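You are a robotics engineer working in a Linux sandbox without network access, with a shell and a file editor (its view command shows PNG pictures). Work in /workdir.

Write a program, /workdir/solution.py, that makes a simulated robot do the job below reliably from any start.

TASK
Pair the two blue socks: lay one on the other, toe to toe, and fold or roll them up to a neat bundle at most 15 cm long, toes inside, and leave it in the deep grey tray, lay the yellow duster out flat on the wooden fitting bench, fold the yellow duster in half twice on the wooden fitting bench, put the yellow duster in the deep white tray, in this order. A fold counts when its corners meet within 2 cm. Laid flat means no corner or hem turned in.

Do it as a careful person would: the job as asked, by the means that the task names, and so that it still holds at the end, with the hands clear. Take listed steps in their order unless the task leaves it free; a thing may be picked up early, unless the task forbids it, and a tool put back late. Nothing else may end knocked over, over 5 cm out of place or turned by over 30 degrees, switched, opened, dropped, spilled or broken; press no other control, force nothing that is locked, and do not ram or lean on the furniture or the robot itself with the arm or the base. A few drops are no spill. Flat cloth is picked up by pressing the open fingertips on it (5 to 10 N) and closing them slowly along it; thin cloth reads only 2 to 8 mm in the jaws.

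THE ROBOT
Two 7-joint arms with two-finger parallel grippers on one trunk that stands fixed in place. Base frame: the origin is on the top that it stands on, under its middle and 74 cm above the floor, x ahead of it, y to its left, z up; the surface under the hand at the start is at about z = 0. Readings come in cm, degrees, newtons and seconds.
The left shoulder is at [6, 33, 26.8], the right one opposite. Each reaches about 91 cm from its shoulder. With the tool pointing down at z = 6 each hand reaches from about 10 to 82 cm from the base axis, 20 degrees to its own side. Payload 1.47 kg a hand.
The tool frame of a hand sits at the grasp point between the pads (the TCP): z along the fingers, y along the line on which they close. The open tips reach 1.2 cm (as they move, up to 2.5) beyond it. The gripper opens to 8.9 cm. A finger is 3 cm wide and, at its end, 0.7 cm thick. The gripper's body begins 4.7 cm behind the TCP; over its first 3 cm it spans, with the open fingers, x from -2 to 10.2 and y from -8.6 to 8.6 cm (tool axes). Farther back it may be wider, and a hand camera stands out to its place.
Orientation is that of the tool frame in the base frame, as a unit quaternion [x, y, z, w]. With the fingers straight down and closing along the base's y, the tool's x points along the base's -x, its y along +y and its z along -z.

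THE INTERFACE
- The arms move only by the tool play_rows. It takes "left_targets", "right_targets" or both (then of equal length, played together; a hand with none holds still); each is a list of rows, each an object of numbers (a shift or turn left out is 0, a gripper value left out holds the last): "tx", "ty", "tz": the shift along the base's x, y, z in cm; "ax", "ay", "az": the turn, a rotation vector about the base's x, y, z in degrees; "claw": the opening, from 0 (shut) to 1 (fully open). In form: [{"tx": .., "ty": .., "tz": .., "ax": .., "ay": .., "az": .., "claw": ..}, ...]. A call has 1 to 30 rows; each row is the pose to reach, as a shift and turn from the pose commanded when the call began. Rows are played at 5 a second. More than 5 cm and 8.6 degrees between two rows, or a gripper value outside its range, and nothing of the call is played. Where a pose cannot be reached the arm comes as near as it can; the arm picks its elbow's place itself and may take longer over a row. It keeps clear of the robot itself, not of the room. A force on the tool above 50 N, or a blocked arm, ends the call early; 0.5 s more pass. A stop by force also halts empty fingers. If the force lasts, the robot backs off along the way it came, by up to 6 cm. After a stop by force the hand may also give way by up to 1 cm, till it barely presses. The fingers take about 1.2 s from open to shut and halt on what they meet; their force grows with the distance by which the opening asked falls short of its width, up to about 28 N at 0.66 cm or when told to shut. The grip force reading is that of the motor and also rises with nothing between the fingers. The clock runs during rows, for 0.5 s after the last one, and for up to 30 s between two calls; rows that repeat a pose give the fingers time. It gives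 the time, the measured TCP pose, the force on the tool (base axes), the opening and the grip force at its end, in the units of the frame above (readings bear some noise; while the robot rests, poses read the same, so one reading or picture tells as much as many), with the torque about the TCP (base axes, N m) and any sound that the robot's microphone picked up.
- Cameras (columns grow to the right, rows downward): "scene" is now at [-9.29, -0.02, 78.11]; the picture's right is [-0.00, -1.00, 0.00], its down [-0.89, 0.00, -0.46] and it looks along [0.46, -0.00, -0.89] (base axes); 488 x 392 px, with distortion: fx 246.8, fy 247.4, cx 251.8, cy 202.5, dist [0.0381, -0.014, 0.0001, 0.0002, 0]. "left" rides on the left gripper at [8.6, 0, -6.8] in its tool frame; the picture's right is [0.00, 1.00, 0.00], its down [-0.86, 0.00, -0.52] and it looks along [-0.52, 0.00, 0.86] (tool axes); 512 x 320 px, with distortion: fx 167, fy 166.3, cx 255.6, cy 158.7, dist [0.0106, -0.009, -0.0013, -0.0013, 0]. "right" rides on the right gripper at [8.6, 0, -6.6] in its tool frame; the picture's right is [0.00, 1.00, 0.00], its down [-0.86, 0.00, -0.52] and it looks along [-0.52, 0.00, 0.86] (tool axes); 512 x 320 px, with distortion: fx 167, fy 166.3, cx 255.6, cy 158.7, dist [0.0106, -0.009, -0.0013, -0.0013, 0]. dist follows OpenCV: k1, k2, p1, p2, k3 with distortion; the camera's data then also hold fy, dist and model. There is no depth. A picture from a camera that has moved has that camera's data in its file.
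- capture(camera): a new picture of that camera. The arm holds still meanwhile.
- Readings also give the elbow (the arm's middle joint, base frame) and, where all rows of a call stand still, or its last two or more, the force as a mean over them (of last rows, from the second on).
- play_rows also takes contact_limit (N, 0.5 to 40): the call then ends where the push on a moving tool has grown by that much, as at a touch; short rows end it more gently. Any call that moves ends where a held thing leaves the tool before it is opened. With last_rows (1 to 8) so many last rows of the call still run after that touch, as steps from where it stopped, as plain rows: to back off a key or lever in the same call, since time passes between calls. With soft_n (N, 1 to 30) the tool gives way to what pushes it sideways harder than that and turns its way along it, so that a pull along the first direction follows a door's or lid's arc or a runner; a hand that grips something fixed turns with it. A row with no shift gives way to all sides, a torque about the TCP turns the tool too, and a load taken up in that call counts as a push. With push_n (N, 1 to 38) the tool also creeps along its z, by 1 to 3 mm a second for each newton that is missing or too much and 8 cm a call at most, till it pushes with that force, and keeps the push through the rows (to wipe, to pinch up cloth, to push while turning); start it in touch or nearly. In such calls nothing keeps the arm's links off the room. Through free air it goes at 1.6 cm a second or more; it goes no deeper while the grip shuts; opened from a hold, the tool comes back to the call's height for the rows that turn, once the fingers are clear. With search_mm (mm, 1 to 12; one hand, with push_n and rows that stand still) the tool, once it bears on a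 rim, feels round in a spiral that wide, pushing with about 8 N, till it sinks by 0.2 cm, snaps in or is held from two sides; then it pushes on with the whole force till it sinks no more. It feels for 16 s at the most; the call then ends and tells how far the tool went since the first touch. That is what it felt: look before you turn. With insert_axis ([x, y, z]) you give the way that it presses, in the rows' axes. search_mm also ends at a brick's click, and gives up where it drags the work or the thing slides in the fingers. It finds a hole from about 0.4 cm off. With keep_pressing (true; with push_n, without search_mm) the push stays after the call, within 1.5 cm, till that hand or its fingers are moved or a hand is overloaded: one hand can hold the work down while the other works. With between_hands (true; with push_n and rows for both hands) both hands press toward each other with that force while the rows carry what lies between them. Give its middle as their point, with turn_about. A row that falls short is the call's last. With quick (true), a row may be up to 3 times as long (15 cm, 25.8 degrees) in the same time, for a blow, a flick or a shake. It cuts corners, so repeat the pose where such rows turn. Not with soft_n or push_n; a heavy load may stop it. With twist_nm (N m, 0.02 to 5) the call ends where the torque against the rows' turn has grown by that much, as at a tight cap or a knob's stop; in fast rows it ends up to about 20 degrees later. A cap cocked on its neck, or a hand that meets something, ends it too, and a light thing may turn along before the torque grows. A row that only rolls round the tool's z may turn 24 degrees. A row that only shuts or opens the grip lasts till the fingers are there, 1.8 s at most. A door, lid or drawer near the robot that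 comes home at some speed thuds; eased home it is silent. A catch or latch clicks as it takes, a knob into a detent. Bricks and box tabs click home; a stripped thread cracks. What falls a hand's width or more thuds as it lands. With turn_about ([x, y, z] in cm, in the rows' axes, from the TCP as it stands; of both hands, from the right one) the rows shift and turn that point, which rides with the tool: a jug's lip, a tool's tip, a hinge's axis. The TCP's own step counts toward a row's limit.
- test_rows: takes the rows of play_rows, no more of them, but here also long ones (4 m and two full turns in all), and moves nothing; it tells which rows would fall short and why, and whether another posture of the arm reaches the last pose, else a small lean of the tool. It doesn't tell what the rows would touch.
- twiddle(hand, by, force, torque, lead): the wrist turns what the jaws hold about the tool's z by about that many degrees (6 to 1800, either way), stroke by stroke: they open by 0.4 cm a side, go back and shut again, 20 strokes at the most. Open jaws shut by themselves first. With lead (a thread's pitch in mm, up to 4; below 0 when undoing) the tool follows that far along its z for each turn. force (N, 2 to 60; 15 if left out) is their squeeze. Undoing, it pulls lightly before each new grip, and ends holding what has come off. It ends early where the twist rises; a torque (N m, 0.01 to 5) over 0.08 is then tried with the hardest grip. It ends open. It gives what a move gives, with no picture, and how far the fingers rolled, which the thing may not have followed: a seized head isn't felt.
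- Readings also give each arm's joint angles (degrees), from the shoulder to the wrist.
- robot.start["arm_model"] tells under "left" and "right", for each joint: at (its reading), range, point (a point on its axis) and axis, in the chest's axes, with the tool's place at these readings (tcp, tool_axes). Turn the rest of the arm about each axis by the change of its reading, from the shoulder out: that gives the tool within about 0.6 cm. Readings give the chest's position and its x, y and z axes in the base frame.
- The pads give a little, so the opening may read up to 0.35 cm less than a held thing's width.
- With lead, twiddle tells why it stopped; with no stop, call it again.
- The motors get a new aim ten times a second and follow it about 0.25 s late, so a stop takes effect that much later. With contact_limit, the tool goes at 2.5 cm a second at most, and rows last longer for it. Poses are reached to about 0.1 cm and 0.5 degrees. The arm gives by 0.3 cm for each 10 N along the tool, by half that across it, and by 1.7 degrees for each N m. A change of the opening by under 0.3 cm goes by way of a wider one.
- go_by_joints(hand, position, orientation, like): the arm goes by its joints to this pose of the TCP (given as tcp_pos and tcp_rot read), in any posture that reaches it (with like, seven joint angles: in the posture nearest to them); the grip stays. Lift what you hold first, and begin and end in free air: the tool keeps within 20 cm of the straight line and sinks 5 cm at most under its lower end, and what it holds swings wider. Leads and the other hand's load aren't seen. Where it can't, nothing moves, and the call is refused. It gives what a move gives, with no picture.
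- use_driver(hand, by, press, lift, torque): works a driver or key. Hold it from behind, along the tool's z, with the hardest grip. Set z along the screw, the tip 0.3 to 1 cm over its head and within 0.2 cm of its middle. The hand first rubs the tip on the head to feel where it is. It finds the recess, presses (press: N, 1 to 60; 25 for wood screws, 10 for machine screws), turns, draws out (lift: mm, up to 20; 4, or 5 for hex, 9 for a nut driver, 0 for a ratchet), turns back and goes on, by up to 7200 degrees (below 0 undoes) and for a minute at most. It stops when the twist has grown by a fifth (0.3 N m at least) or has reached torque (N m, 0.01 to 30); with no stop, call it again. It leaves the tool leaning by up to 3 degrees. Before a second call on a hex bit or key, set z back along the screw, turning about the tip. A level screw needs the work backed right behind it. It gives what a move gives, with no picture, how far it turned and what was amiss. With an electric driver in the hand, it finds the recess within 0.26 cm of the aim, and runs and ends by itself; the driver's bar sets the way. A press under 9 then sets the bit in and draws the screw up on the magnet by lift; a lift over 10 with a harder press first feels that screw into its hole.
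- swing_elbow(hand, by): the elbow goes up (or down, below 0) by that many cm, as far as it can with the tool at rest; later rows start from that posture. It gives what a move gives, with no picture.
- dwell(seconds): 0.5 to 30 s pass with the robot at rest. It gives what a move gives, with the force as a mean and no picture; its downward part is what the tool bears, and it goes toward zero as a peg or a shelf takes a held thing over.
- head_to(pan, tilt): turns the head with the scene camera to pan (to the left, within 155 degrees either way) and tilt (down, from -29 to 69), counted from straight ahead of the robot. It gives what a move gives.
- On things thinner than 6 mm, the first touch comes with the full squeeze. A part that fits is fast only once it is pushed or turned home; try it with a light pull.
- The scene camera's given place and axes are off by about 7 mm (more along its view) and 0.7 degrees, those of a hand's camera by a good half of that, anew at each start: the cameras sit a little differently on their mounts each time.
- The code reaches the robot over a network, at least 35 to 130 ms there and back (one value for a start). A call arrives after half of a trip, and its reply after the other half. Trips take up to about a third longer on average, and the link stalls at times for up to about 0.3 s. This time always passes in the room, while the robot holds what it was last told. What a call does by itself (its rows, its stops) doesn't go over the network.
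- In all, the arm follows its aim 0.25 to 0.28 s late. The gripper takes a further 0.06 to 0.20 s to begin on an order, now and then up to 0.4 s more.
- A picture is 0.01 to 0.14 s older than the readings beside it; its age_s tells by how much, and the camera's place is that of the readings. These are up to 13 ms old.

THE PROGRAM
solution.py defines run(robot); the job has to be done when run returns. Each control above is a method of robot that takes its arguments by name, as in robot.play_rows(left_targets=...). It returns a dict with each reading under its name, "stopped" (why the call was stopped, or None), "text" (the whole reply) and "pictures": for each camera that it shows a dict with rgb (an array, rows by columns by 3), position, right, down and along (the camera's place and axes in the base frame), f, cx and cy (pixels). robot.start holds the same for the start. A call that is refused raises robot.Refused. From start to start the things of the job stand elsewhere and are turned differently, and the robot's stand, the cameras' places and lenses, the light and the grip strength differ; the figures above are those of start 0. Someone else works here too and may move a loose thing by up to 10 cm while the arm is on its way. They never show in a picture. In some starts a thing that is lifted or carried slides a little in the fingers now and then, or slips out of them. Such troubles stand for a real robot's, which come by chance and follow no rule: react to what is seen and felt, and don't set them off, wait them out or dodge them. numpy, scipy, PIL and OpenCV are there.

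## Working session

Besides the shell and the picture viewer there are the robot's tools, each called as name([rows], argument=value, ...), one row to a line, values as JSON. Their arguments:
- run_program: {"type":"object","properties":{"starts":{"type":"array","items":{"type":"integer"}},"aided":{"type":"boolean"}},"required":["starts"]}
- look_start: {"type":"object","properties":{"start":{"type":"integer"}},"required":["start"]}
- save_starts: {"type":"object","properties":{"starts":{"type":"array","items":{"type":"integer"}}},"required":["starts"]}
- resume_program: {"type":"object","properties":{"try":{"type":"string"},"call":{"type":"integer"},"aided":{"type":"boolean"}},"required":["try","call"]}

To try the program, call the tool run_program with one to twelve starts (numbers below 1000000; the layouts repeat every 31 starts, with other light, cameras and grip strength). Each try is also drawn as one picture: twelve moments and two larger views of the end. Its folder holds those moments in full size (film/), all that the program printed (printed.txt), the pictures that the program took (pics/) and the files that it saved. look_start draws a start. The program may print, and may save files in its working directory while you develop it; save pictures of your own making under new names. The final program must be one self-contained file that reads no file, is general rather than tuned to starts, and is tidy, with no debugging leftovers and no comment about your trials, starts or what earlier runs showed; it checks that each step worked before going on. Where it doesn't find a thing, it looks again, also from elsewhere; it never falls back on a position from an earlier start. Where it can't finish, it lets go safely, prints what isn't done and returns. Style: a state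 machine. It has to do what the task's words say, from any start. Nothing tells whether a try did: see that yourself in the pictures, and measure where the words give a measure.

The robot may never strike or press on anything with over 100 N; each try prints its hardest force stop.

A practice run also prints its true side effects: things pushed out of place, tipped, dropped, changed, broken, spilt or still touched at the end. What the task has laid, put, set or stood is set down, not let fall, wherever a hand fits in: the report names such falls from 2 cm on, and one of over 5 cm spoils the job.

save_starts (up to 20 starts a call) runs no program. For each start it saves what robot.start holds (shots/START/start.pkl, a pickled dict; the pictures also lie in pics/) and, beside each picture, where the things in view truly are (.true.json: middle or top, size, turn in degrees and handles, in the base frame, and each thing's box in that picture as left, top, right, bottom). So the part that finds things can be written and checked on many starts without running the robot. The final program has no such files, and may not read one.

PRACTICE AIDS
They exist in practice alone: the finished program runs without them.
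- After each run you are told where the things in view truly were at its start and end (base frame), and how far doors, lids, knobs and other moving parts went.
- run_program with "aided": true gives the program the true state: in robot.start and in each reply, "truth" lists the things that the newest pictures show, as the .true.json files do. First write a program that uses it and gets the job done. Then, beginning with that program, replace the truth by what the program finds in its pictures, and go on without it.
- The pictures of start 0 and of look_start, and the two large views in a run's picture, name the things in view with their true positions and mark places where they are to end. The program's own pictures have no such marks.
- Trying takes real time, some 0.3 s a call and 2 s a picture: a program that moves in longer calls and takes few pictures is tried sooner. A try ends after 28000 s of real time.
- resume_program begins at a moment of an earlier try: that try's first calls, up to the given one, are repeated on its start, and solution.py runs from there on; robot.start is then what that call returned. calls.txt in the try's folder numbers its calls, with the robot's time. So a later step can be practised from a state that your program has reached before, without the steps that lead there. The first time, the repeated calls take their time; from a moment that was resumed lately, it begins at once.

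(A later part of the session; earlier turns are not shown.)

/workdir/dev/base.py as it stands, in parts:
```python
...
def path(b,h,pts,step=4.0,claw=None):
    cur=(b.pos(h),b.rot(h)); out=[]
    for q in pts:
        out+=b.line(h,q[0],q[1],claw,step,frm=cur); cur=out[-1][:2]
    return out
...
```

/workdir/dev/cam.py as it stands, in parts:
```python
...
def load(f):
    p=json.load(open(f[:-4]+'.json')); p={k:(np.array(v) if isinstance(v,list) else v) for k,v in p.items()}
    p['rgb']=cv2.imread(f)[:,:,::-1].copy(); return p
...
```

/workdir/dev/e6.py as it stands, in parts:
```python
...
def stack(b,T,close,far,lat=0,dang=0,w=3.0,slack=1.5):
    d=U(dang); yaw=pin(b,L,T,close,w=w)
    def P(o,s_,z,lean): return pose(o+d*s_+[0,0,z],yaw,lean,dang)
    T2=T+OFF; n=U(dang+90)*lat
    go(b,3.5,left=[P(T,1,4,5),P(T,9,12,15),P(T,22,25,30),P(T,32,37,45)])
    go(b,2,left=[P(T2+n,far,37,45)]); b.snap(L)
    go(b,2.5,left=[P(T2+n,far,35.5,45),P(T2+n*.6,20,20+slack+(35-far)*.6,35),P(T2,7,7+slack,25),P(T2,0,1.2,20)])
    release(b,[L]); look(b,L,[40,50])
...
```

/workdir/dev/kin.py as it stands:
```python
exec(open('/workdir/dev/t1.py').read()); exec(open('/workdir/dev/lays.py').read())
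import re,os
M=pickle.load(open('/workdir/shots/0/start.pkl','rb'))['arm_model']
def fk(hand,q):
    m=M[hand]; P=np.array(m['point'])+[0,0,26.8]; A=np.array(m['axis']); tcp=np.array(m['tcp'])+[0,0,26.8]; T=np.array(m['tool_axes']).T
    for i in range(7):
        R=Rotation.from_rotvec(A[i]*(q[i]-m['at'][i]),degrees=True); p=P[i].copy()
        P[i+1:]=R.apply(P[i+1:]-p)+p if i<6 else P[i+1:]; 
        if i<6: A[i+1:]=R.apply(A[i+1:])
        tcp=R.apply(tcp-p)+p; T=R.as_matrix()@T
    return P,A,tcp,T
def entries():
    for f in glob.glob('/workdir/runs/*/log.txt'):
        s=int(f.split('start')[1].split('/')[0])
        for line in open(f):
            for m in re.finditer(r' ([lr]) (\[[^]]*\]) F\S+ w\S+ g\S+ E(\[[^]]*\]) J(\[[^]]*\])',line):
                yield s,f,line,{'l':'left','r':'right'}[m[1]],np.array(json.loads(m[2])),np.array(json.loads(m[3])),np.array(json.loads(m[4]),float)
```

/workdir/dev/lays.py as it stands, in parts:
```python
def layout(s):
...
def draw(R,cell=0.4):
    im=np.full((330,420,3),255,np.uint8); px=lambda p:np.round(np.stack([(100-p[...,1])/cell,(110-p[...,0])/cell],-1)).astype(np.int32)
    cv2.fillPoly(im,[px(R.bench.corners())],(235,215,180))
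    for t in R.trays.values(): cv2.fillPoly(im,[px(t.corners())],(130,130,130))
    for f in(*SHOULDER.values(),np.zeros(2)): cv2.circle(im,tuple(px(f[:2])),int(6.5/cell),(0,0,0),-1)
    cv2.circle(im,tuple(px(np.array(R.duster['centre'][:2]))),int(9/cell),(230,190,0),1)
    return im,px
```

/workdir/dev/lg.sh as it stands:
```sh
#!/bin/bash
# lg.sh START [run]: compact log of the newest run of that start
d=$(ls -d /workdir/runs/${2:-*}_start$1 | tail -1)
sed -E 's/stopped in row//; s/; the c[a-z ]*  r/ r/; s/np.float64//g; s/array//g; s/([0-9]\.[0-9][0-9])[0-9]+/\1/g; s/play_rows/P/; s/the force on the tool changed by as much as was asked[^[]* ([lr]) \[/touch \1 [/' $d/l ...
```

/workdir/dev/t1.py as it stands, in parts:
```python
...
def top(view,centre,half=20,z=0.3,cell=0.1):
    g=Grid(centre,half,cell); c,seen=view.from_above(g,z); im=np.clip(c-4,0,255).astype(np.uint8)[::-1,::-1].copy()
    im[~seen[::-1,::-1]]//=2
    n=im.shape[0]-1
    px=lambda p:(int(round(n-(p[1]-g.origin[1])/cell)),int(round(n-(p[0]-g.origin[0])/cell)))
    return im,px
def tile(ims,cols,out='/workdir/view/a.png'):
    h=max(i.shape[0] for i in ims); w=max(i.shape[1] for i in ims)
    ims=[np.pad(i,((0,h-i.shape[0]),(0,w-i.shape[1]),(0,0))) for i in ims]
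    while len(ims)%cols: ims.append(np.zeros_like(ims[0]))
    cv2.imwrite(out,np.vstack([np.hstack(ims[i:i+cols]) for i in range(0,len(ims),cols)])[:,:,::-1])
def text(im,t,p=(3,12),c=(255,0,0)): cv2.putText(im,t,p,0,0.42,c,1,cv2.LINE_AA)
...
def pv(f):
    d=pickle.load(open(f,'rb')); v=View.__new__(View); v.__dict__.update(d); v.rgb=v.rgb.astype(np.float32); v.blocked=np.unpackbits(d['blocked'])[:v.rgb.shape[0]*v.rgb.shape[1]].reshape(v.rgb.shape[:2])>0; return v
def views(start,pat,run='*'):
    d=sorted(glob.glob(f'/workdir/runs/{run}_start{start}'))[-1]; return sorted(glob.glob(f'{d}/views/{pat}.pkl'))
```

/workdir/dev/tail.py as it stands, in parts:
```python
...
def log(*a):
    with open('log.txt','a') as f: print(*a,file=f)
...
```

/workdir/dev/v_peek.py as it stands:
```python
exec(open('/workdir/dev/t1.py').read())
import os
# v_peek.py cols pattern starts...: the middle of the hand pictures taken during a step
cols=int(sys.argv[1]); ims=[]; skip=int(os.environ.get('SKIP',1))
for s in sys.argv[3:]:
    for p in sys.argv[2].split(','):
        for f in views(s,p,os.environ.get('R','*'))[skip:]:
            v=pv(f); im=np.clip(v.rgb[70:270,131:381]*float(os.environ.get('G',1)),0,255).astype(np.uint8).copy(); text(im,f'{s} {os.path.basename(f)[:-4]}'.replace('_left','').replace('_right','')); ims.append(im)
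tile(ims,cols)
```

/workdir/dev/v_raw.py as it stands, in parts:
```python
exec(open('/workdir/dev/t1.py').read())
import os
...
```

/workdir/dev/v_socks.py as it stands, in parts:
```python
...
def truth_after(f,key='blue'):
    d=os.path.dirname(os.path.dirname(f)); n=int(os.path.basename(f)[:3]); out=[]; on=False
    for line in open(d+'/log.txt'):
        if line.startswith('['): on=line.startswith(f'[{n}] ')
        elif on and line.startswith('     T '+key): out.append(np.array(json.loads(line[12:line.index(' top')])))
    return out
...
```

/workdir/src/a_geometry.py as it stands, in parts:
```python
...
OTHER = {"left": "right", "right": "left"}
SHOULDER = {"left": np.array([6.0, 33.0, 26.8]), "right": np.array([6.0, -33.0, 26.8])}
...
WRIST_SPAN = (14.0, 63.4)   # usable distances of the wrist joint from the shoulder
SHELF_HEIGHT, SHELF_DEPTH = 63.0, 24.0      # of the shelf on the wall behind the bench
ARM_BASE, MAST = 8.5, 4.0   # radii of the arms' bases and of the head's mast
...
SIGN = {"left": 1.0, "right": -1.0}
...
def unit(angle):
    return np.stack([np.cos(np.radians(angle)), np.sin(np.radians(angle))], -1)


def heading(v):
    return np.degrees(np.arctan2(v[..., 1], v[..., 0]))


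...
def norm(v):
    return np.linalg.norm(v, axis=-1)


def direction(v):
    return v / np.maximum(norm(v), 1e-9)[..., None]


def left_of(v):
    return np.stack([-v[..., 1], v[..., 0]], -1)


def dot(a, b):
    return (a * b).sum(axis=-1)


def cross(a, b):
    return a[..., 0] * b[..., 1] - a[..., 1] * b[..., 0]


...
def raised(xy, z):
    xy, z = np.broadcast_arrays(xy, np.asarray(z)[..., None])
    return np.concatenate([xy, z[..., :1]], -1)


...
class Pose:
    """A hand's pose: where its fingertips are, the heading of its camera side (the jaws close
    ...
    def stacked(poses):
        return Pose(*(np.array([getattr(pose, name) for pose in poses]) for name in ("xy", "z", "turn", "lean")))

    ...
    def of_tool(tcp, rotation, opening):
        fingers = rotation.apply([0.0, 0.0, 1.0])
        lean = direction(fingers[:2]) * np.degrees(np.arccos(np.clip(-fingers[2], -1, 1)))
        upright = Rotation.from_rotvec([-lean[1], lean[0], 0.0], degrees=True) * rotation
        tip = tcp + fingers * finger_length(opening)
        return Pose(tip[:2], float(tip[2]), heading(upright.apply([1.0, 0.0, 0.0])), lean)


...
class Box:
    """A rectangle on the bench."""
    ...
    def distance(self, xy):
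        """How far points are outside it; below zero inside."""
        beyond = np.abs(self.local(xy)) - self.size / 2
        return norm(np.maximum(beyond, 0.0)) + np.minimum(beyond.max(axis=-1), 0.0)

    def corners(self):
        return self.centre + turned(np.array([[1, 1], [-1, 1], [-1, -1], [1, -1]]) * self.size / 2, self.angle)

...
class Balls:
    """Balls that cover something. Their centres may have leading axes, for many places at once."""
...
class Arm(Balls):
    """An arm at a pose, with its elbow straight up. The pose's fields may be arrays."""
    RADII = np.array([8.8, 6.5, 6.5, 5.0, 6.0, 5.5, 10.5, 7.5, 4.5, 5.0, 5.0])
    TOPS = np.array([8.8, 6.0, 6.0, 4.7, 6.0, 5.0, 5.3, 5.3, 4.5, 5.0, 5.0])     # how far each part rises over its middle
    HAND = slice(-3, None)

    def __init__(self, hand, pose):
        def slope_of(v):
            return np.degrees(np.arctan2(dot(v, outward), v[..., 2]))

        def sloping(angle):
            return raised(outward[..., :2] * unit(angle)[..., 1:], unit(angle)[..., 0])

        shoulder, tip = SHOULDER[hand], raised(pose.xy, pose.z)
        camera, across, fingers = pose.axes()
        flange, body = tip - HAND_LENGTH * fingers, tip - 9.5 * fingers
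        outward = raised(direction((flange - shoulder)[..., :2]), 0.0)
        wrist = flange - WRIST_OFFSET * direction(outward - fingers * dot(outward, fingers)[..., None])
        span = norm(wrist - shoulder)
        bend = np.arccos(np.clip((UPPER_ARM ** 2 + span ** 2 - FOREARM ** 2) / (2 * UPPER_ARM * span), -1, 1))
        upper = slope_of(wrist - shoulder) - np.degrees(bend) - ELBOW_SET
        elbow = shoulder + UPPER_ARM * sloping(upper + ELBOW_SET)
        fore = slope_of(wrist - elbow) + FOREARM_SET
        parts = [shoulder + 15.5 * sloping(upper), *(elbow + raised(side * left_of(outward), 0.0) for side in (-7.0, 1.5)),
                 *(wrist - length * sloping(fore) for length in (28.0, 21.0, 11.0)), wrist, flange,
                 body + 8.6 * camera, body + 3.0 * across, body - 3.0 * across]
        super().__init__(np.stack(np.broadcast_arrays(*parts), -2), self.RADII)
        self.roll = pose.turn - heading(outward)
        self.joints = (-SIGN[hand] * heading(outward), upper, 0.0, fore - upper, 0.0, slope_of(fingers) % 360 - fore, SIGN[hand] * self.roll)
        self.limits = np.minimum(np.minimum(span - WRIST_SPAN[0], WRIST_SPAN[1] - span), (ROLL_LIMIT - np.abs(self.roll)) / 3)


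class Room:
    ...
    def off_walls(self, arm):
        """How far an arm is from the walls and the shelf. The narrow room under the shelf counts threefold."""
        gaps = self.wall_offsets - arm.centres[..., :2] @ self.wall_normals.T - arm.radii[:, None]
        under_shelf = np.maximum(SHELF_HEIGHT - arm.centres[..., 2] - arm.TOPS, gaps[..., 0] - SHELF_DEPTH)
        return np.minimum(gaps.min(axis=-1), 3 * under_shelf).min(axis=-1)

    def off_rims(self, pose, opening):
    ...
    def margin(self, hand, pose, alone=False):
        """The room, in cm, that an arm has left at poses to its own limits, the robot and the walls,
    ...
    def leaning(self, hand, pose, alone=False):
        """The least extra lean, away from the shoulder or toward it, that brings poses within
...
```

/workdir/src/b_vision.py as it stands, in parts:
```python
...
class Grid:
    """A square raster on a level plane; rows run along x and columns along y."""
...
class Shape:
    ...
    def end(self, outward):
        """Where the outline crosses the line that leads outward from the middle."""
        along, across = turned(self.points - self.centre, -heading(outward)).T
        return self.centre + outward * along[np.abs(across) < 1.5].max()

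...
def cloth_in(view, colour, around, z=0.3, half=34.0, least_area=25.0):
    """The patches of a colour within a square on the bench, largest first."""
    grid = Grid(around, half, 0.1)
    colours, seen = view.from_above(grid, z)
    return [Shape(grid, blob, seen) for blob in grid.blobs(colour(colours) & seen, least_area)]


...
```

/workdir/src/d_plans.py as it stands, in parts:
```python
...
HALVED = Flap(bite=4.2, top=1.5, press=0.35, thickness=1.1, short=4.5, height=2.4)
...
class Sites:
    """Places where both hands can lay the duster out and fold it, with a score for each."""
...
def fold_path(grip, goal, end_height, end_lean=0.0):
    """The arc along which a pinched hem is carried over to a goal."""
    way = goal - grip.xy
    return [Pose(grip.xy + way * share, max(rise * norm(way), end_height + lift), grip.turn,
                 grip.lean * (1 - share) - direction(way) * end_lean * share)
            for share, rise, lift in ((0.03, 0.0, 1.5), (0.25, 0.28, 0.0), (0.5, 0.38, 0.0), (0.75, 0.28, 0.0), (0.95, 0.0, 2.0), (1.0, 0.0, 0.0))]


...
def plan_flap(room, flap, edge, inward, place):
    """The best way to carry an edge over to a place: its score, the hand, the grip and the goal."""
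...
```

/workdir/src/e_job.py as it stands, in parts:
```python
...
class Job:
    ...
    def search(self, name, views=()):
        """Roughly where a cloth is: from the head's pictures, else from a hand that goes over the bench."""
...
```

```bash
cd /workdir && cat > dev/t_block.py <<'EOF'
exec(open('/workdir/dev/kin.py').read())
rooms={l:layout(l) for l in range(31)}
for s,f,line,h,tcp,E,J in entries():
    if 'blocked' in line and f'({h} hand)' in line:
        R=rooms[s%31]; P,A,t,T=fk(h,J); n=R.wall_normals[0]; o=R.wall_offsets[0]; al=left_of(n)
        g=lambda p:'(%.0f,%.0f,%.1f)'%(o-p[:2]@n,(p[:2]-R.bench.centre)@al,p[2])
        pose=Pose.of_tool(tcp,Rotation.from_matrix(T),0.5)
        m=re.search(r'blocked \(([^)]*)',line)
        print(f.split('/')[3],h,m[1][:12] if m else '?',J.astype(int),'elbow',g(P[3]),'j5',g(P[4]),'wrist',g(P[5]),'model %.1f'%R.off_walls(Arm(h,pose)),'rw %.0f'%(R.wall_offsets[1]-P[3][:2]@R.wall_normals[1]))
EOF
python dev/t_block.py | sort
```

```text
012_start2 right forearm on s [ 15   1 -10 127   0  53 -90] elbow (57,-57,56.0) j5 (25,-54,41.0) wrist (25,-54,41.0) model -3.4 rw 10
012_start2 right upper arm on [ 12 -30   2 131   1  80 -91] elbow (72,-59,54.8) j5 (38,-51,55.9) wrist (38,-51,55.9) model -6.4 rw 8
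012_start2 right upper arm on [ 28 -19  -3 148  -1  52 -89] elbow (66,-60,56.2) j5 (38,-46,40.7) wrist (38,-46,40.7) model -5.2 rw 7
012_start2 right upper arm on [ 34 -14  10 117   3  78 -91] elbow (65,-58,56.5) j5 (39,-34,56.2) wrist (39,-34,56.2) model -3.2 rw 9
012_start2 right upper arm on [ 39 -12   7 142   2  51 -90] elbow (64,-58,56.5) j5 (42,-36,40.4) wrist (42,-36,40.4) model -2.4 rw 9
012_start2 right upper arm on [ 53 -11  12 141   3  51 -93] elbow (64,-57,56.5) j5 (50,-29,40.4) wrist (50,-29,40.4) model -1.9 rw 10
014_start250 right upper arm on [ 38 -14   6 121   1  73 -74] elbow (64,-58,56.5) j5 (39,-34,53.9) wrist (39,-34,53.9) model -3.3 rw 9
014_start64 right upper arm on [ 41 -12   6 119   1  73 -66] elbow (64,-58,56.5) j5 (40,-32,53.9) wrist (40,-32,53.9) model -2.5 rw 9
018_start27 right ? [ 28  15  12  96   0  56 -32] elbow (23,-31,53.8) j5 (20,3,48.9) wrist (20,3,48.9) model -1.4 rw 36
018_start27 right ? [ 28  16  13  94   0  56 -31] elbow (23,-31,53.6) j5 (21,4,49.4) wrist (21,4,49.4) model -1.3 rw 36
018_start27 right ? [ 30  17  10  92   1  62 -32] elbow (23,-30,53.3) j5 (20,4,49.6) wrist (20,4,49.6) model -1.1 rw 37
018_start27 right forearm on s [ 29  17  11  93   1  57 -32] elbow (23,-30,53.3) j5 (20,4,49.1) wrist (20,4,49.1) model -1.1 rw 37
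020_start13 right ? [-36   2  46 108   9  62 117] elbow (57,-57,56.0) j5 (22,-51,51.9) wrist (22,-51,51.9) model -3.0 rw 10
020_start5 right forearm on s [140 -39 -61 106 -36  93 -93] elbow (10,-38,51.2) j5 (27,-8,60.3) wrist (27,-8,60.3) model -7.5 rw 29
021_start13 right ? [-25 -65  17 174  16  72 156] elbow (84,-46,43.7) j5 (51,-57,39.5) wrist (51,-57,39.5) model -2.7 rw 21
021_start13 right ? [-29 -67  19 172  19  74 153] elbow (84,-44,42.8) j5 (51,-57,40.8) wrist (51,-57,40.8) model -2.9 rw 23
021_start13 right forearm on s [-21 -65  15 174  14  71 156] elbow (85,-47,43.8) j5 (51,-57,39.6) wrist (51,-57,39.6) model -2.3 rw 20
021_start13 right forearm on s [-22 -64  15 174  14  71 156] elbow (84,-47,44.2) j5 (51,-57,39.4) wrist (51,-57,39.4) model -2.5 rw 20
021_start13 right forearm on s [-22 -66  15 174  14  72 156] elbow (85,-47,43.3) j5 (52,-57,39.8) wrist (52,-57,39.8) model -2.4 rw 20
021_start13 right forearm on s [-22 -66  16 174  14  72 156] elbow (85,-47,43.3) j5 (51,-57,39.7) wrist (51,-57,39.7) model -2.2 rw 20
021_start13 right forearm on s [-22 -66  16 174  14  72 156] elbow (85,-47,43.3) j5 (51,-57,39.7) wrist (51,-57,39.7) model -2.2 rw 20
021_start13 right forearm on s [-23 -66  16 174  15  72 156] elbow (85,-47,43.3) j5 (51,-57,39.7) wrist (51,-57,39.7) model -2.5 rw 20
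021_start13 right forearm on s [-23 -66  16 174  15  72 156] elbow (85,-47,43.3) j5 (51,-57,39.7) wrist (51,-57,39.7) model -2.5 rw 20
021_start13 right forearm on s [-23 -66  16 174  15  72 156] elbow (85,-47,43.3) j5 (51,-57,39.7) wrist (51,-57,39.7) model -2.5 rw 20
021_start13 right forearm on s [-25 -65  17 173  16  71 156] elbow (84,-46,43.7) j5 (51,-57,40.1) wrist (51,-57,40.1) model -2.5 rw 21
021_start13 right forearm on s [-25 -65  17 173  16  72 156] elbow (84,-46,43.7) j5 (51,-57,40.1) wrist (51,-57,40.1) model -2.6 rw 21
021_start13 right forearm on s [-25 -65  18 173  16  71 156] elbow (84,-46,43.7) j5 (51,-57,40.0) wrist (51,-57,40.0) model -2.4 rw 21
021_start13 right forearm on s [-26 -65  18 173  17  72 156] elbow (84,-45,43.7) j5 (51,-57,40.0) wrist (51,-57,40.0) model -2.7 rw 22
021_start5 right ? [136 -30 -65 118 -35  64 -94] elbow (13,-39,53.3) j5 (31,-8,52.5) wrist (31,-8,52.5) model -3.3 rw 28
021_start5 right forearm on s [ 143  -24  -78  115  -26   59 -100] elbow (16,-37,54.0) j5 (30,-5,50.1) wrist (30,-5,50.1) model -3.0 rw 30
021_start5 right forearm on s [136 -30 -64 119 -35  64 -94] elbow (13,-39,53.3) j5 (32,-9,52.2) wrist (32,-9,52.2) model -3.2 rw 28
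021_start5 right forearm on s [139 -35 -73 111 -37  68 -82] elbow (11,-38,51.7) j5 (24,-5,53.4) wrist (24,-5,53.4) model -8.7 rw 29
021_start5 right forearm on s [141 -36 -70 112 -47  71 -76] elbow (11,-37,51.6) j5 (27,-6,54.0) wrist (27,-6,54.0) model -6.4 rw 30
021_start5 right forearm on s [142 -30 -82 110 -36  60 -79] elbow (13,-37,52.5) j5 (23,-3,51.1) wrist (23,-3,51.1) model -8.5 rw 30
021_start5 right forearm on s [143 -32 -84 106 -38  73 -73] elbow (12,-36,51.9) j5 (21,-2,52.2) wrist (21,-2,52.2) model -9.0 rw 31
021_start5 right forearm on s [144 -28 -83 107 -32  66 -83] elbow (14,-36,53.0) j5 (24,-3,52.7) wrist (24,-3,52.7) model -7.7 rw 31
021_start5 right forearm on s [145 -26 -77 114 -31  60 -97] elbow (15,-37,53.7) j5 (31,-5,50.9) wrist (31,-5,50.9) model -1.9 rw 30
021_start5 right forearm on s [145 -32 -81 108 -37  67 -79] elbow (12,-36,52.1) j5 (24,-3,52.3) wrist (24,-3,52.3) model -7.1 rw 31
021_start5 right forearm on s [145 -33 -80 106 -36  70 -82] elbow (12,-36,51.9) j5 (24,-3,53.5) wrist (24,-3,53.5) model -7.9 rw 31
021_start5 right forearm on s [146 -26 -77 114 -32  61 -96] elbow (15,-36,53.7) j5 (32,-5,50.9) wrist (32,-5,50.9) model -1.6 rw 31
021_start5 right forearm on s [147 -30 -78 114 -34  62 -94] elbow (14,-36,52.7) j5 (30,-5,50.4) wrist (30,-5,50.4) model -2.5 rw 31
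021_start5 right forearm on s [149 -31 -77 113 -38  64 -92] elbow (13,-35,52.5) j5 (31,-5,51.2) wrist (31,-5,51.2) model -1.6 rw 32
022_start5 right ? [ 137  -18  -72  124  -19   59 -106] elbow (19,-38,55.2) j5 (33,-8,46.2) wrist (33,-8,46.2) model 0.1 rw 29
023_start24 left hand on the  [56 37  1 91 -5 55 85] elbow (51,4,47.0) j5 (20,-3,32.1) wrist (20,-3,32.1) model 5.0 rw 71
023_start24 left hand on the  [57 37  0 86 -7 66 88] elbow (51,4,47.0) j5 (19,-3,34.9) wrist (19,-3,34.9) model 3.9 rw 71
023_start5 left hand on the  [55 37  2 90 -5 56 79] elbow (51,-1,47.0) j5 (20,-8,32.6) wrist (20,-8,32.6) model 5.2 rw 66
027_start24 right forearm on s [ 28   8   2 110   0  75 -46] elbow (23,-30,55.1) j5 (15,3,45.9) wrist (15,3,45.9) model -2.1 rw 37
027_start24 right forearm on s [ 32  18   0  89   0  81 -32] elbow (23,-25,53.0) j5 (15,9,50.5) wrist (15,9,50.5) model -1.0 rw 42
027_start3 right forearm on s [  53    8   12  100    9   79 -124] elbow (28,-20,55.1) j5 (40,13,52.0) wrist (40,13,52.0) model 5.4 rw 47
027_start5 right forearm on s [ 36 -26  -1 144   0  38 -48] elbow (27,-52,55.4) j5 (21,-18,46.2) wrist (21,-18,46.2) model -4.0 rw 15
```

```bash
cd /workdir && cat > dev/t_shelf.py <<'EOF'
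exec(open('/workdir/dev/kin.py').read())
rooms={l:layout(l) for l in range(31)}
rows=[]
for s,f,line,h,tcp,E,J in entries():
    R=rooms[s%31]; n=R.wall_normals[0]; o=R.wall_offsets[0]
    if o-E[:2]@n>42: continue
    P,A,t,T=fk(h,J); fw=direction(P[5]-P[3]); a=A[4]*np.sign(A[4]@fw); u=(P[5]-P[3])-a*((P[5]-P[3])@a); u=direction(u); lat=np.cross(u,a)
    W=lambda v:np.array([-v[:2]@n,v[2]])
    blocked='blocked' in line and f'({h} hand)' in line
    rows.append((blocked,s%31,f.split('/')[3],h,J,np.array([o,0])+W(P[3]),W(lat),W(u),W(a),(P[3][:2]-R.bench.centre)@left_of(n),line[:12]))
pickle.dump(rows,open('/tmp/shelf.pkl','wb')); print(len(rows),sum(r[0] for r in rows))
EOF
python dev/t_shelf.py; cat > dev/t_shelf2.py <<'EOF'
import pickle,numpy as np
from scipy.optimize import differential_evolution
rows=pickle.load(open('/tmp/shelf.pkl','rb'))
B=np.array([r[0] for r in rows]); E,L,U,A=[np.array([r[k] for r in rows]) for k in(5,6,7,8)]
def gap(x):
    D,H,lat,r1,r2,a0=x
    g=[]
    for k in np.linspace(0,1,6):
        c=E+L*lat*(1-k)+U*7.75*k+A*a0*k; r=r1+(r2-r1)*k
        d=np.c_[c[:,0]-D,H-c[:,1]]; g.append(np.hypot(*np.maximum(d,0).T)+np.minimum(d.max(1),0)-r)
    for al in (a0+5,a0+10,a0+15,a0+20):
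        c=E+U*7.75+A*al; d=np.c_[c[:,0]-D,H-c[:,1]]; g.append(np.hypot(*np.maximum(d,0).T)+np.minimum(d.max(1),0)-r2)
    return np.min(g,0)
def cost(x):
    g=gap(x); return (np.abs(g[B]-0.2)**1.5).sum()+(np.maximum(-g[~B],0)**1.5).sum()*2
res=differential_evolution(cost,[(18,30),(60,66),(-9,9),(4,6.5),(4,5.5),(0,14)],seed=1,tol=1e-4); print(res.x.round(2),res.fun)
g=gap(res.x)
for r,x in zip(rows,g):
    if r[0] and ('027' in r[2] or '018' in r[2] or '022' in r[2] or '020' in r[2]): print('B',r[2],r[4].astype(int),round(x,1))
print('021',g[B&np.array(['021' in r[2] for r in rows])].round(1))
for i in np.argsort(np.where(B,99,g))[:14]: print('ok',rows[i][2],rows[i][3],rows[i][4].astype(int),round(g[i],1),rows[i][10])
EOF
python dev/t_shelf2.py
```

```text
338 24
[23.22 61.5  -9.    4.83  4.    9.95] 8.961340224018436
B 027_start3 [  53    8   12  100    9   79 -124] 0.6
B 027_start24 [ 28   8   2 110   0  75 -46] 0.2
B 027_start24 [ 32  18   0  89   0  81 -32] -0.1
B 022_start5 [ 137  -18  -72  124  -19   59 -106] 0.3
B 020_start5 [140 -39 -61 106 -36  93 -93] -2.1
B 018_start27 [ 30  17  10  92   1  62 -32] 0.1
B 018_start27 [ 29  17  11  93   1  57 -32] 0.2
B 018_start27 [ 28  15  12  96   0  56 -32] -0.0
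B 018_start27 [ 28  16  13  94   0  56 -31] -0.0
B 027_start5 [ 36 -26  -1 144   0  38 -48] 0.2
021 [-0.3 -0.3  0.8 -0.1 -0.1  0.9 -0.1  0.7  0.8  0.8  0.6 -0.1  0.8  0.9]
ok 027_start24 right [ 19 -10   5 145   1  45 -90] -0.0 [111] play_r
ok 027_start24 right [ 19  -8   5 147   1  42 -90] 0.0 [110] play_r
ok 027_start3 right [ 34  34  -2  53   1  92 -12] 0.0 [154] play_r
ok 026_start3 right [ 68 -10   2 146   0  43 -63] 0.0 [19] go_by_j
ok 027_start5 right [ 34  -9   2 156   2   7 -50] 0.1 [168] play_r
ok 027_start24 right [ 28 -11   1 146   0  45 -22] 0.1 [102] go_by_
ok 027_start3 right [ 24 -11   1 146   0  45 -10] 0.1 [198] go_by_
ok 027_start3 right [ 32 -11   1 146   0  46  -4] 0.1 [144] go_by_
ok 027_start3 right [ 30 -11   1 146   0  46   6] 0.1 [165] go_by_
ok 027_start5 right [ 46 -13   1 172   1  21 -65] 0.1 [145] play_r
ok 027_start5 right [ 46 -13   1 172   1  21 -65] 0.1 [144] play_r
ok 027_start3 right [ 36 -11   0 145   0  46   2] 0.1 [186] go_by_
ok 027_start3 right [ 24 -11   0 146   0  46  -9] 0.1 [180] go_by_
ok 027_start24 right [ 21 -11   0 146   0  46 -16] 0.1 [159] go_by_
```

```bash
cd /workdir && cp -r src src_v3 && python - <<'EOF'
import re
p='/workdir/src/a_geometry.py'; s=open(p).read()
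s=s.replace("SHELF_HEIGHT, SHELF_DEPTH = 63.0, 24.0 ","SHELF_HEIGHT, SHELF_DEPTH = 61.5, 24.0 ")
s=s.replace("""    TOPS = np.array([8.8, 6.0, 6.0, 4.7, 6.0, 5.0, 5.3, 5.3, 4.5, 5.0, 5.0])     # how far each part rises over its middle
""","""    RIDGE_RADII = np.array([4.5, 4.25, 4.0, 4.0, 4.5, 5.3])
""")
s=s.replace("""        self.roll = pose.turn - heading(outward)
""","""        hub, tube = elbow - raised(9.0 * left_of(outward), 0.0), wrist - 24.3 * sloping(fore)
        ridge = [hub + (tube - hub) * share for share in (0.4, 0.7, 1.0)] + [wrist - length * sloping(fore) for length in (16.0, 8.0, 0.0)]
        self.ridge = Balls(np.stack(ridge, -2), self.RIDGE_RADII)       # a closer fit of its highest parts
        self.roll = pose.turn - heading(outward)
""")
s=s.replace("""        under_shelf = np.maximum(SHELF_HEIGHT - arm.centres[..., 2] - arm.TOPS, gaps[..., 0] - SHELF_DEPTH)
        return np.minimum(gaps.min(axis=-1), 3 * under_shelf).min(axis=-1)
""","""        before = self.wall_offsets[0] - SHELF_DEPTH - arm.ridge.centres[..., :2] @ self.wall_normals[0]
        under = SHELF_HEIGHT - arm.ridge.centres[..., 2]
        off_shelf = np.hypot(np.maximum(before, 0.0), np.maximum(under, 0.0)) + np.minimum(np.maximum(before, under), 0.0) - arm.ridge.radii
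        return np.minimum(gaps.min(axis=(-1, -2)), 3 * (off_shelf.min(axis=-1) - 0.2))
""")
open(p,'w').write(s)
EOF
python dev/t_block.py | sort | grep -E "^(018|020_start5|022|027)" | cut -c1-20,100-; cat > dev/v_zmax.py <<'EOF'
exec(open('/workdir/dev/t1.py').read()); exec(open('/workdir/dev/lays.py').read())
ims=[]
for l in map(int,sys.argv[1:]):
    R=layout(l); im,px=draw(R); im=cv2.resize(im,None,fx=2,fy=2)
    g=Grid((40.,0.),48.,6.).points.reshape(-1,2); g=g[R.bench.distance(g)<0]
    best=np.zeros(len(g)); lean=np.zeros(len(g))
    for z in range(2,36,2):
        ln,m=R.leaning('right',Pose(g,float(z),heading(g-SHOULDER['right'][:2])))
        ok=m>=0; best[ok]=z
        if z<=30: lean[ok]=dot(ln,direction(g-SHOULDER['right'][:2]))[ok]
    for p,b,a in zip(g,best,lean): q=px(p)*2; cv2.putText(im,f'{b:.0f}',(q[0]-8,q[1]),0,0.35,(0,0,200) if b>=30 else (200,0,0),1,cv2.LINE_AA); cv2.putText(im,f'{a:.0f}',(q[0]-8,q[1]+10),0,0.28,(0,100,0),1,cv2.LINE_AA)
    S=Sites(R)
    for i in np.argsort(-S.score)[:3]:
        cv2.polylines(im,[px(Box(S.centre[i],heading(S.ahead[i]),np.full(2,30.)).corners())*2],True,(0,160,0),1); cv2.arrowedLine(im,tuple(px(S.centre[i])*2),tuple(px(S.centre[i]+S.ahead[i]*15)*2),(0,160,0),1)
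    ims.append(im[60:620,150:760]); print(l,R.home['right'].xy,R.margin('right',R.home['right']))
tile(ims,2)
EOF
python dev/v_zmax.py 5 24
```

```text
018_start27 right ? .9) model -0.4 rw 36
018_start27 right ? .4) model -0.5 rw 36
018_start27 right ? .6) model -0.6 rw 37
018_start27 right fost (20,4,49.1) model -0.4 rw 37
020_start5 right forst (27,-8,60.3) model -12.2 rw 29
022_start5 right ? [33,-8,46.2) model -1.2 rw 29
027_start24 right fost (15,3,45.9) model 0.2 rw 37
027_start24 right fost (15,9,50.5) model -0.7 rw 42
027_start3 right for.0) wrist (40,13,52.0) model 0.1 rw 47
027_start5 right forist (21,-18,46.2) model -1.4 rw 15
5 [ 34.01 -25.49] 2.6185245480488675
24 [ 34.01 -25.49] 2.6185245480488675
```

View /workdir/view/a.png

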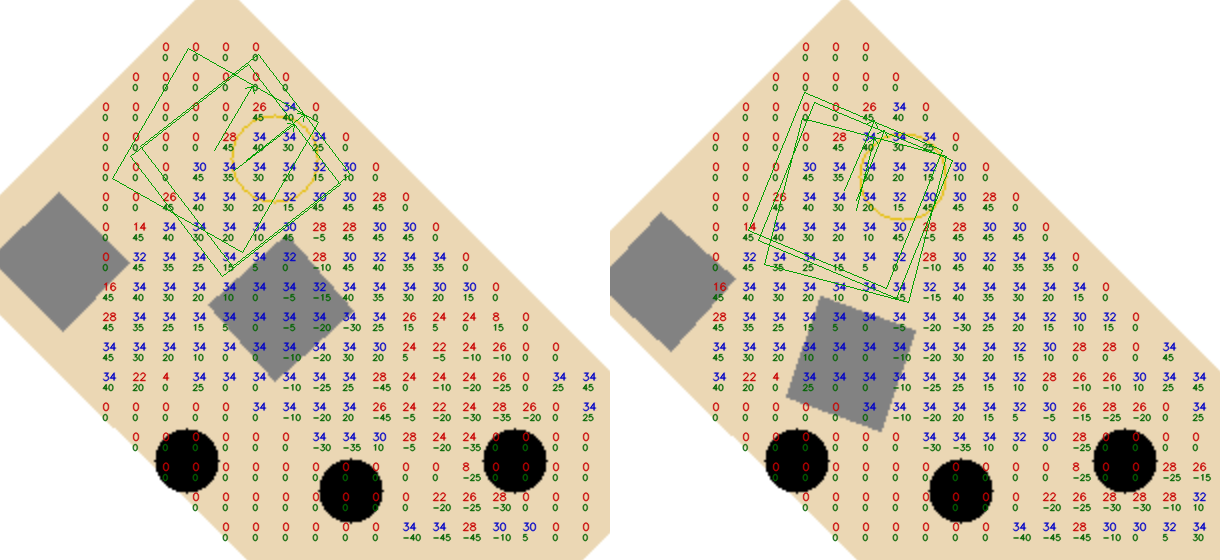

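```bash
cd /workdir && cat dev/fake.py | head -50; cat > dev/t_q.py <<'EOF'
exec(open('/workdir/dev/t1.py').read()); exec(open('/workdir/dev/lays.py').read())
s=int(sys.argv[1]); R=layout(s%31); v=pv(views(s,'*inspect_duster1','027')[-1]); sh=cloth_in(v,is_yellow,v.position[:2])[0]
print(sh.box)
HALVED.lean=25
for over in unit(sh.box.angle+np.array([0,180.])):
    sc,hand,grip,goal=plan_flap(R,HALVED,sh.end(-over),over,sh.end(over)); print(round(sc,1),hand,grip.xy,goal,grip.turn,R.margin(hand,grip,True))
    P=Pose.stacked(fold_path(grip,goal,2.4,25)); print(R.leaning(hand,P,True))
EOF
python dev/t_q.py 2;  W=400 dev/lg.sh 2 027 | grep -A3 "\[198\]" | cut -c1-200; grep -A1 "^198\|^ *198" runs/027_start2/calls.txt | cut -c1-400
```

```text
exec(open('/workdir/dev/kin.py').read())
class Fake:
    """kinematic stand-in: reaches every pose, elbow up"""
    class Refused(Exception): pass
    def __init__(s,start,verbose=True):
        s.start=dict(pickle.load(open(f'/workdir/shots/{start}/start.pkl','rb'))); s.r=dict(s.start); s.verbose=verbose
    def put(s,hand,pos,quat,J=None):
        s.r[hand+'_tcp_pos']=list(pos); s.r[hand+'_tcp_rot']=list(quat)
        if J is not None: s.r[hand+'_joint angles']=list(J)
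    def go_by_joints(s,hand,position,orientation,like):
        if s.verbose: print('swing',hand,np.round(position),np.round(like))
        s.put(hand,position,orientation,like); return dict(s.r,stopped=None)
    def play_rows(s,**k):
        for hand in HANDS:
            if hand+'_targets' in k:
                t=k[hand+'_targets'][-1]; R=Rotation.from_rotvec([t['ax'],t['ay'],t['az']],degrees=True)*Rotation.from_quat(s.r[hand+'_tcp_rot'])
                s.put(hand,np.array(s.r[hand+'_tcp_pos'])+[t['tx'],t['ty'],t['tz']],R.as_quat())
        return dict(s.r,stopped=None)
Box(centre=array([23.3 , 28.42]), angle=59.005958557128906, size=array([28.55, 15.49]))
-0.8 right [17.28 17.89] [28.44 36.49] -30.994041442871094 3.0610644289391242
(array([[ -0.39,  -0.64],
       [ -3.22,  -5.36],
       [ -6.44, -10.72],
       [ -5.3 ,  -1.72],
       [ -3.11,   8.22],
       [ -3.65,   7.12]]), array([3.19, 1.23, 1.88, 1.32, 2.09, 0.54]))
-1.0 left [29.81 38.76] [18.64 20.17] -30.9940414428711 2.899715240093638
(array([[ 0.39,  0.64],
       [-1.77,  5.09],
       [ 1.53, 11.67],
       [ 5.24, 18.42],
       [12.23, 20.36],
       [12.87, 21.43]]), array([2.74, 1.76, 0.85, 1.17, 1.87, 2.56]))
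[198] P 15 r8 t389.6   r [19.51,21.82,7.05] F[0.1,0.2,0.0] w0.7 g22.0 E[9,-16,51] J[81,26,-4,113,-1,35,109]
SETBACK the right hand fell short
[199] P 7 r9 t391.7   r [19.57,21.88,3.89] F[0.1,1.0,1.0] w0.7 g21.5 E[10,-15,50] J[81,29,-4,113,-1,31,109]
[200] P 7 r11 t394.5   r [19.55,21.82,3.87] F[-0.4,-0.1,0.2] w4.51 g0.0 E[10,-14,50] J[80,29,-4,113,0,31,108]
198 389.6 s play_rows
199 391.7 s play_rows
```

```bash
cd /workdir && cat > dev/t_hub.py <<'EOF'
exec(open('/workdir/dev/kin.py').read())
print([(l,round(float((layout(l).wall_offsets-layout(l).wall_normals@SHOULDER['right'][:2])[1]),1)) for l in (2,6,13,16,17,22,23,29)])
# nearest approaches of a tool column to the other arm's shoulder
out=[]
for f in glob.glob('/workdir/runs/02*/log.txt'):
    last={}; lines=open(f).read().split('\n')
    for i,line in enumerate(lines):
        for m in re.finditer(r' ([lr]) (\[[^]]*\]) F\S+ w\S+ g\S+ E(\[[^]]*\]) J(\[[^]]*\])',line):
            h={'l':'left','r':'right'}[m[1]]; J=np.array(json.loads(m[4]),float); last[h]=J; tcp=np.array(json.loads(m[2]))
            if OTHER[h] in last and norm(tcp[:2]-SHOULDER[OTHER[h]][:2])<27:
                P,A,t,T=fk(h,J); o=OTHER[h]; b=-SIGN[o]*last[o][0]
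                col=np.linspace(t-T[:,2]*8,t-T[:,2]*26,8); d=[norm(col-SHOULDER[o]-raised(k*left_of(unit(b)),0.)).min() for k in (-6,6)]
                out.append((d[0],d[1],f.split('/')[3],h,tcp,round(b),'fell short' in lines[i+1]))
for o in sorted(out,key=lambda o:min(o[:2]))[:12]: print(round(o[0],1),round(o[1],1),*o[2:])
EOF
python dev/t_hub.py; grep -l "fell short" runs/02*/log.txt
```

```text
[(2, 9.5), (6, 9.5), (13, 9.5), (16, 9.5), (17, 9.5), (22, 9.5), (23, 9.5), (29, 9.5)]
11.2 23.1 027_start9 right [22.19 25.88 10.95] 59 True
11.2 23.1 027_start9 right [22.19 25.88 10.91] 59 False
11.3 23.2 027_start9 right [21.43 24.41  4.33] 58 False
11.3 23.2 027_start9 right [21.43 24.33  4.27] 58 False
11.3 23.3 027_start9 right [21.39 24.32  5.61] 58 False
11.3 23.2 027_start9 right [22.38 25.77  4.37] 59 False
11.5 23.5 027_start9 right [21.66 24.78  3.74] 58 False
11.5 23.5 027_start9 right [21.66 24.75  3.75] 58 False
11.5 23.5 027_start9 right [21.57 24.73  5.97] 58 False
11.6 23.5 027_start9 right [22.26 25.26 13.69] 58 False
11.9 23.8 027_start30 right [22.2  25.6  13.64] 59 True
12.3 24.1 027_start9 right [22.9  25.75 13.14] 58 False
runs/023_start24/log.txt
runs/023_start5/log.txt
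runs/027_start1/log.txt
runs/027_start19/log.txt
runs/027_start2/log.txt
runs/027_start30/log.txt
runs/027_start9/log.txt
```

```bash
cd /workdir && R=027 SKIP=0 python dev/v_peek.py 6 '*fold_in_quarter,*inspect_duster2' 3 14 19 9 16 1 2>&1 | tail -1; cat > dev/v_q.py <<'EOF'
exec(open('/workdir/dev/t1.py').read())
import os
exec(open('/workdir/dev/v_socks.py').read().split("if __name__")[0].split('\n',1)[1])
# v_q.py starts: each fold 2 as a row: before, the close-ups, after
ims=[]; run=os.environ.get('R','*'); pat=os.environ.get('P','fold_in_quarter'); n=int(os.environ.get('N',3))
def over(f):
    v=pv(f); sh=cloth_in(v,is_yellow,v.position[:2]); half=17 if sh[0].area>330 else 12
    im,px=top(v,sh[0].box.centre,half,z=0.8,cell=half/100)
    for c in truth_after(f,'yell'):
        for j,p in enumerate(c): cv2.circle(im,px(p),2,[(255,0,0),(0,255,0),(0,0,255),(0,0,0)][j],-1)
    text(im,f'{s} {os.path.basename(f)[:3]}'); return im[:200,:200]
for a in sys.argv[1:]:
    s=a.split(':')[0]; fs=views(s,'*',run); idx=[i for i,f in enumerate(fs) if pat in f and pat not in fs[i-1]]
    for k,i in enumerate(idx):
        if ':' in a and k!=int(a.split(':')[1]): continue
        j=i
        while j<len(fs) and pat in fs[j]: j+=1
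        row=[over(fs[i-1])]+[np.clip(pv(f).rgb[70:270,141:371],0,255).astype(np.uint8) for f in fs[i+1:j][:n]]
        row+=[np.zeros((200,230,3),np.uint8)]*(n+1-len(row))+[over(fs[j]) if j<len(fs) else np.zeros((200,200,3),np.uint8)]; ims.append(np.hstack(row))
tile(ims,1 if len(ims)<5 else 2)
EOF
R=027 python dev/v_q.py 3 14 19 9 16 1 0 30
```

```text
(no output)
```

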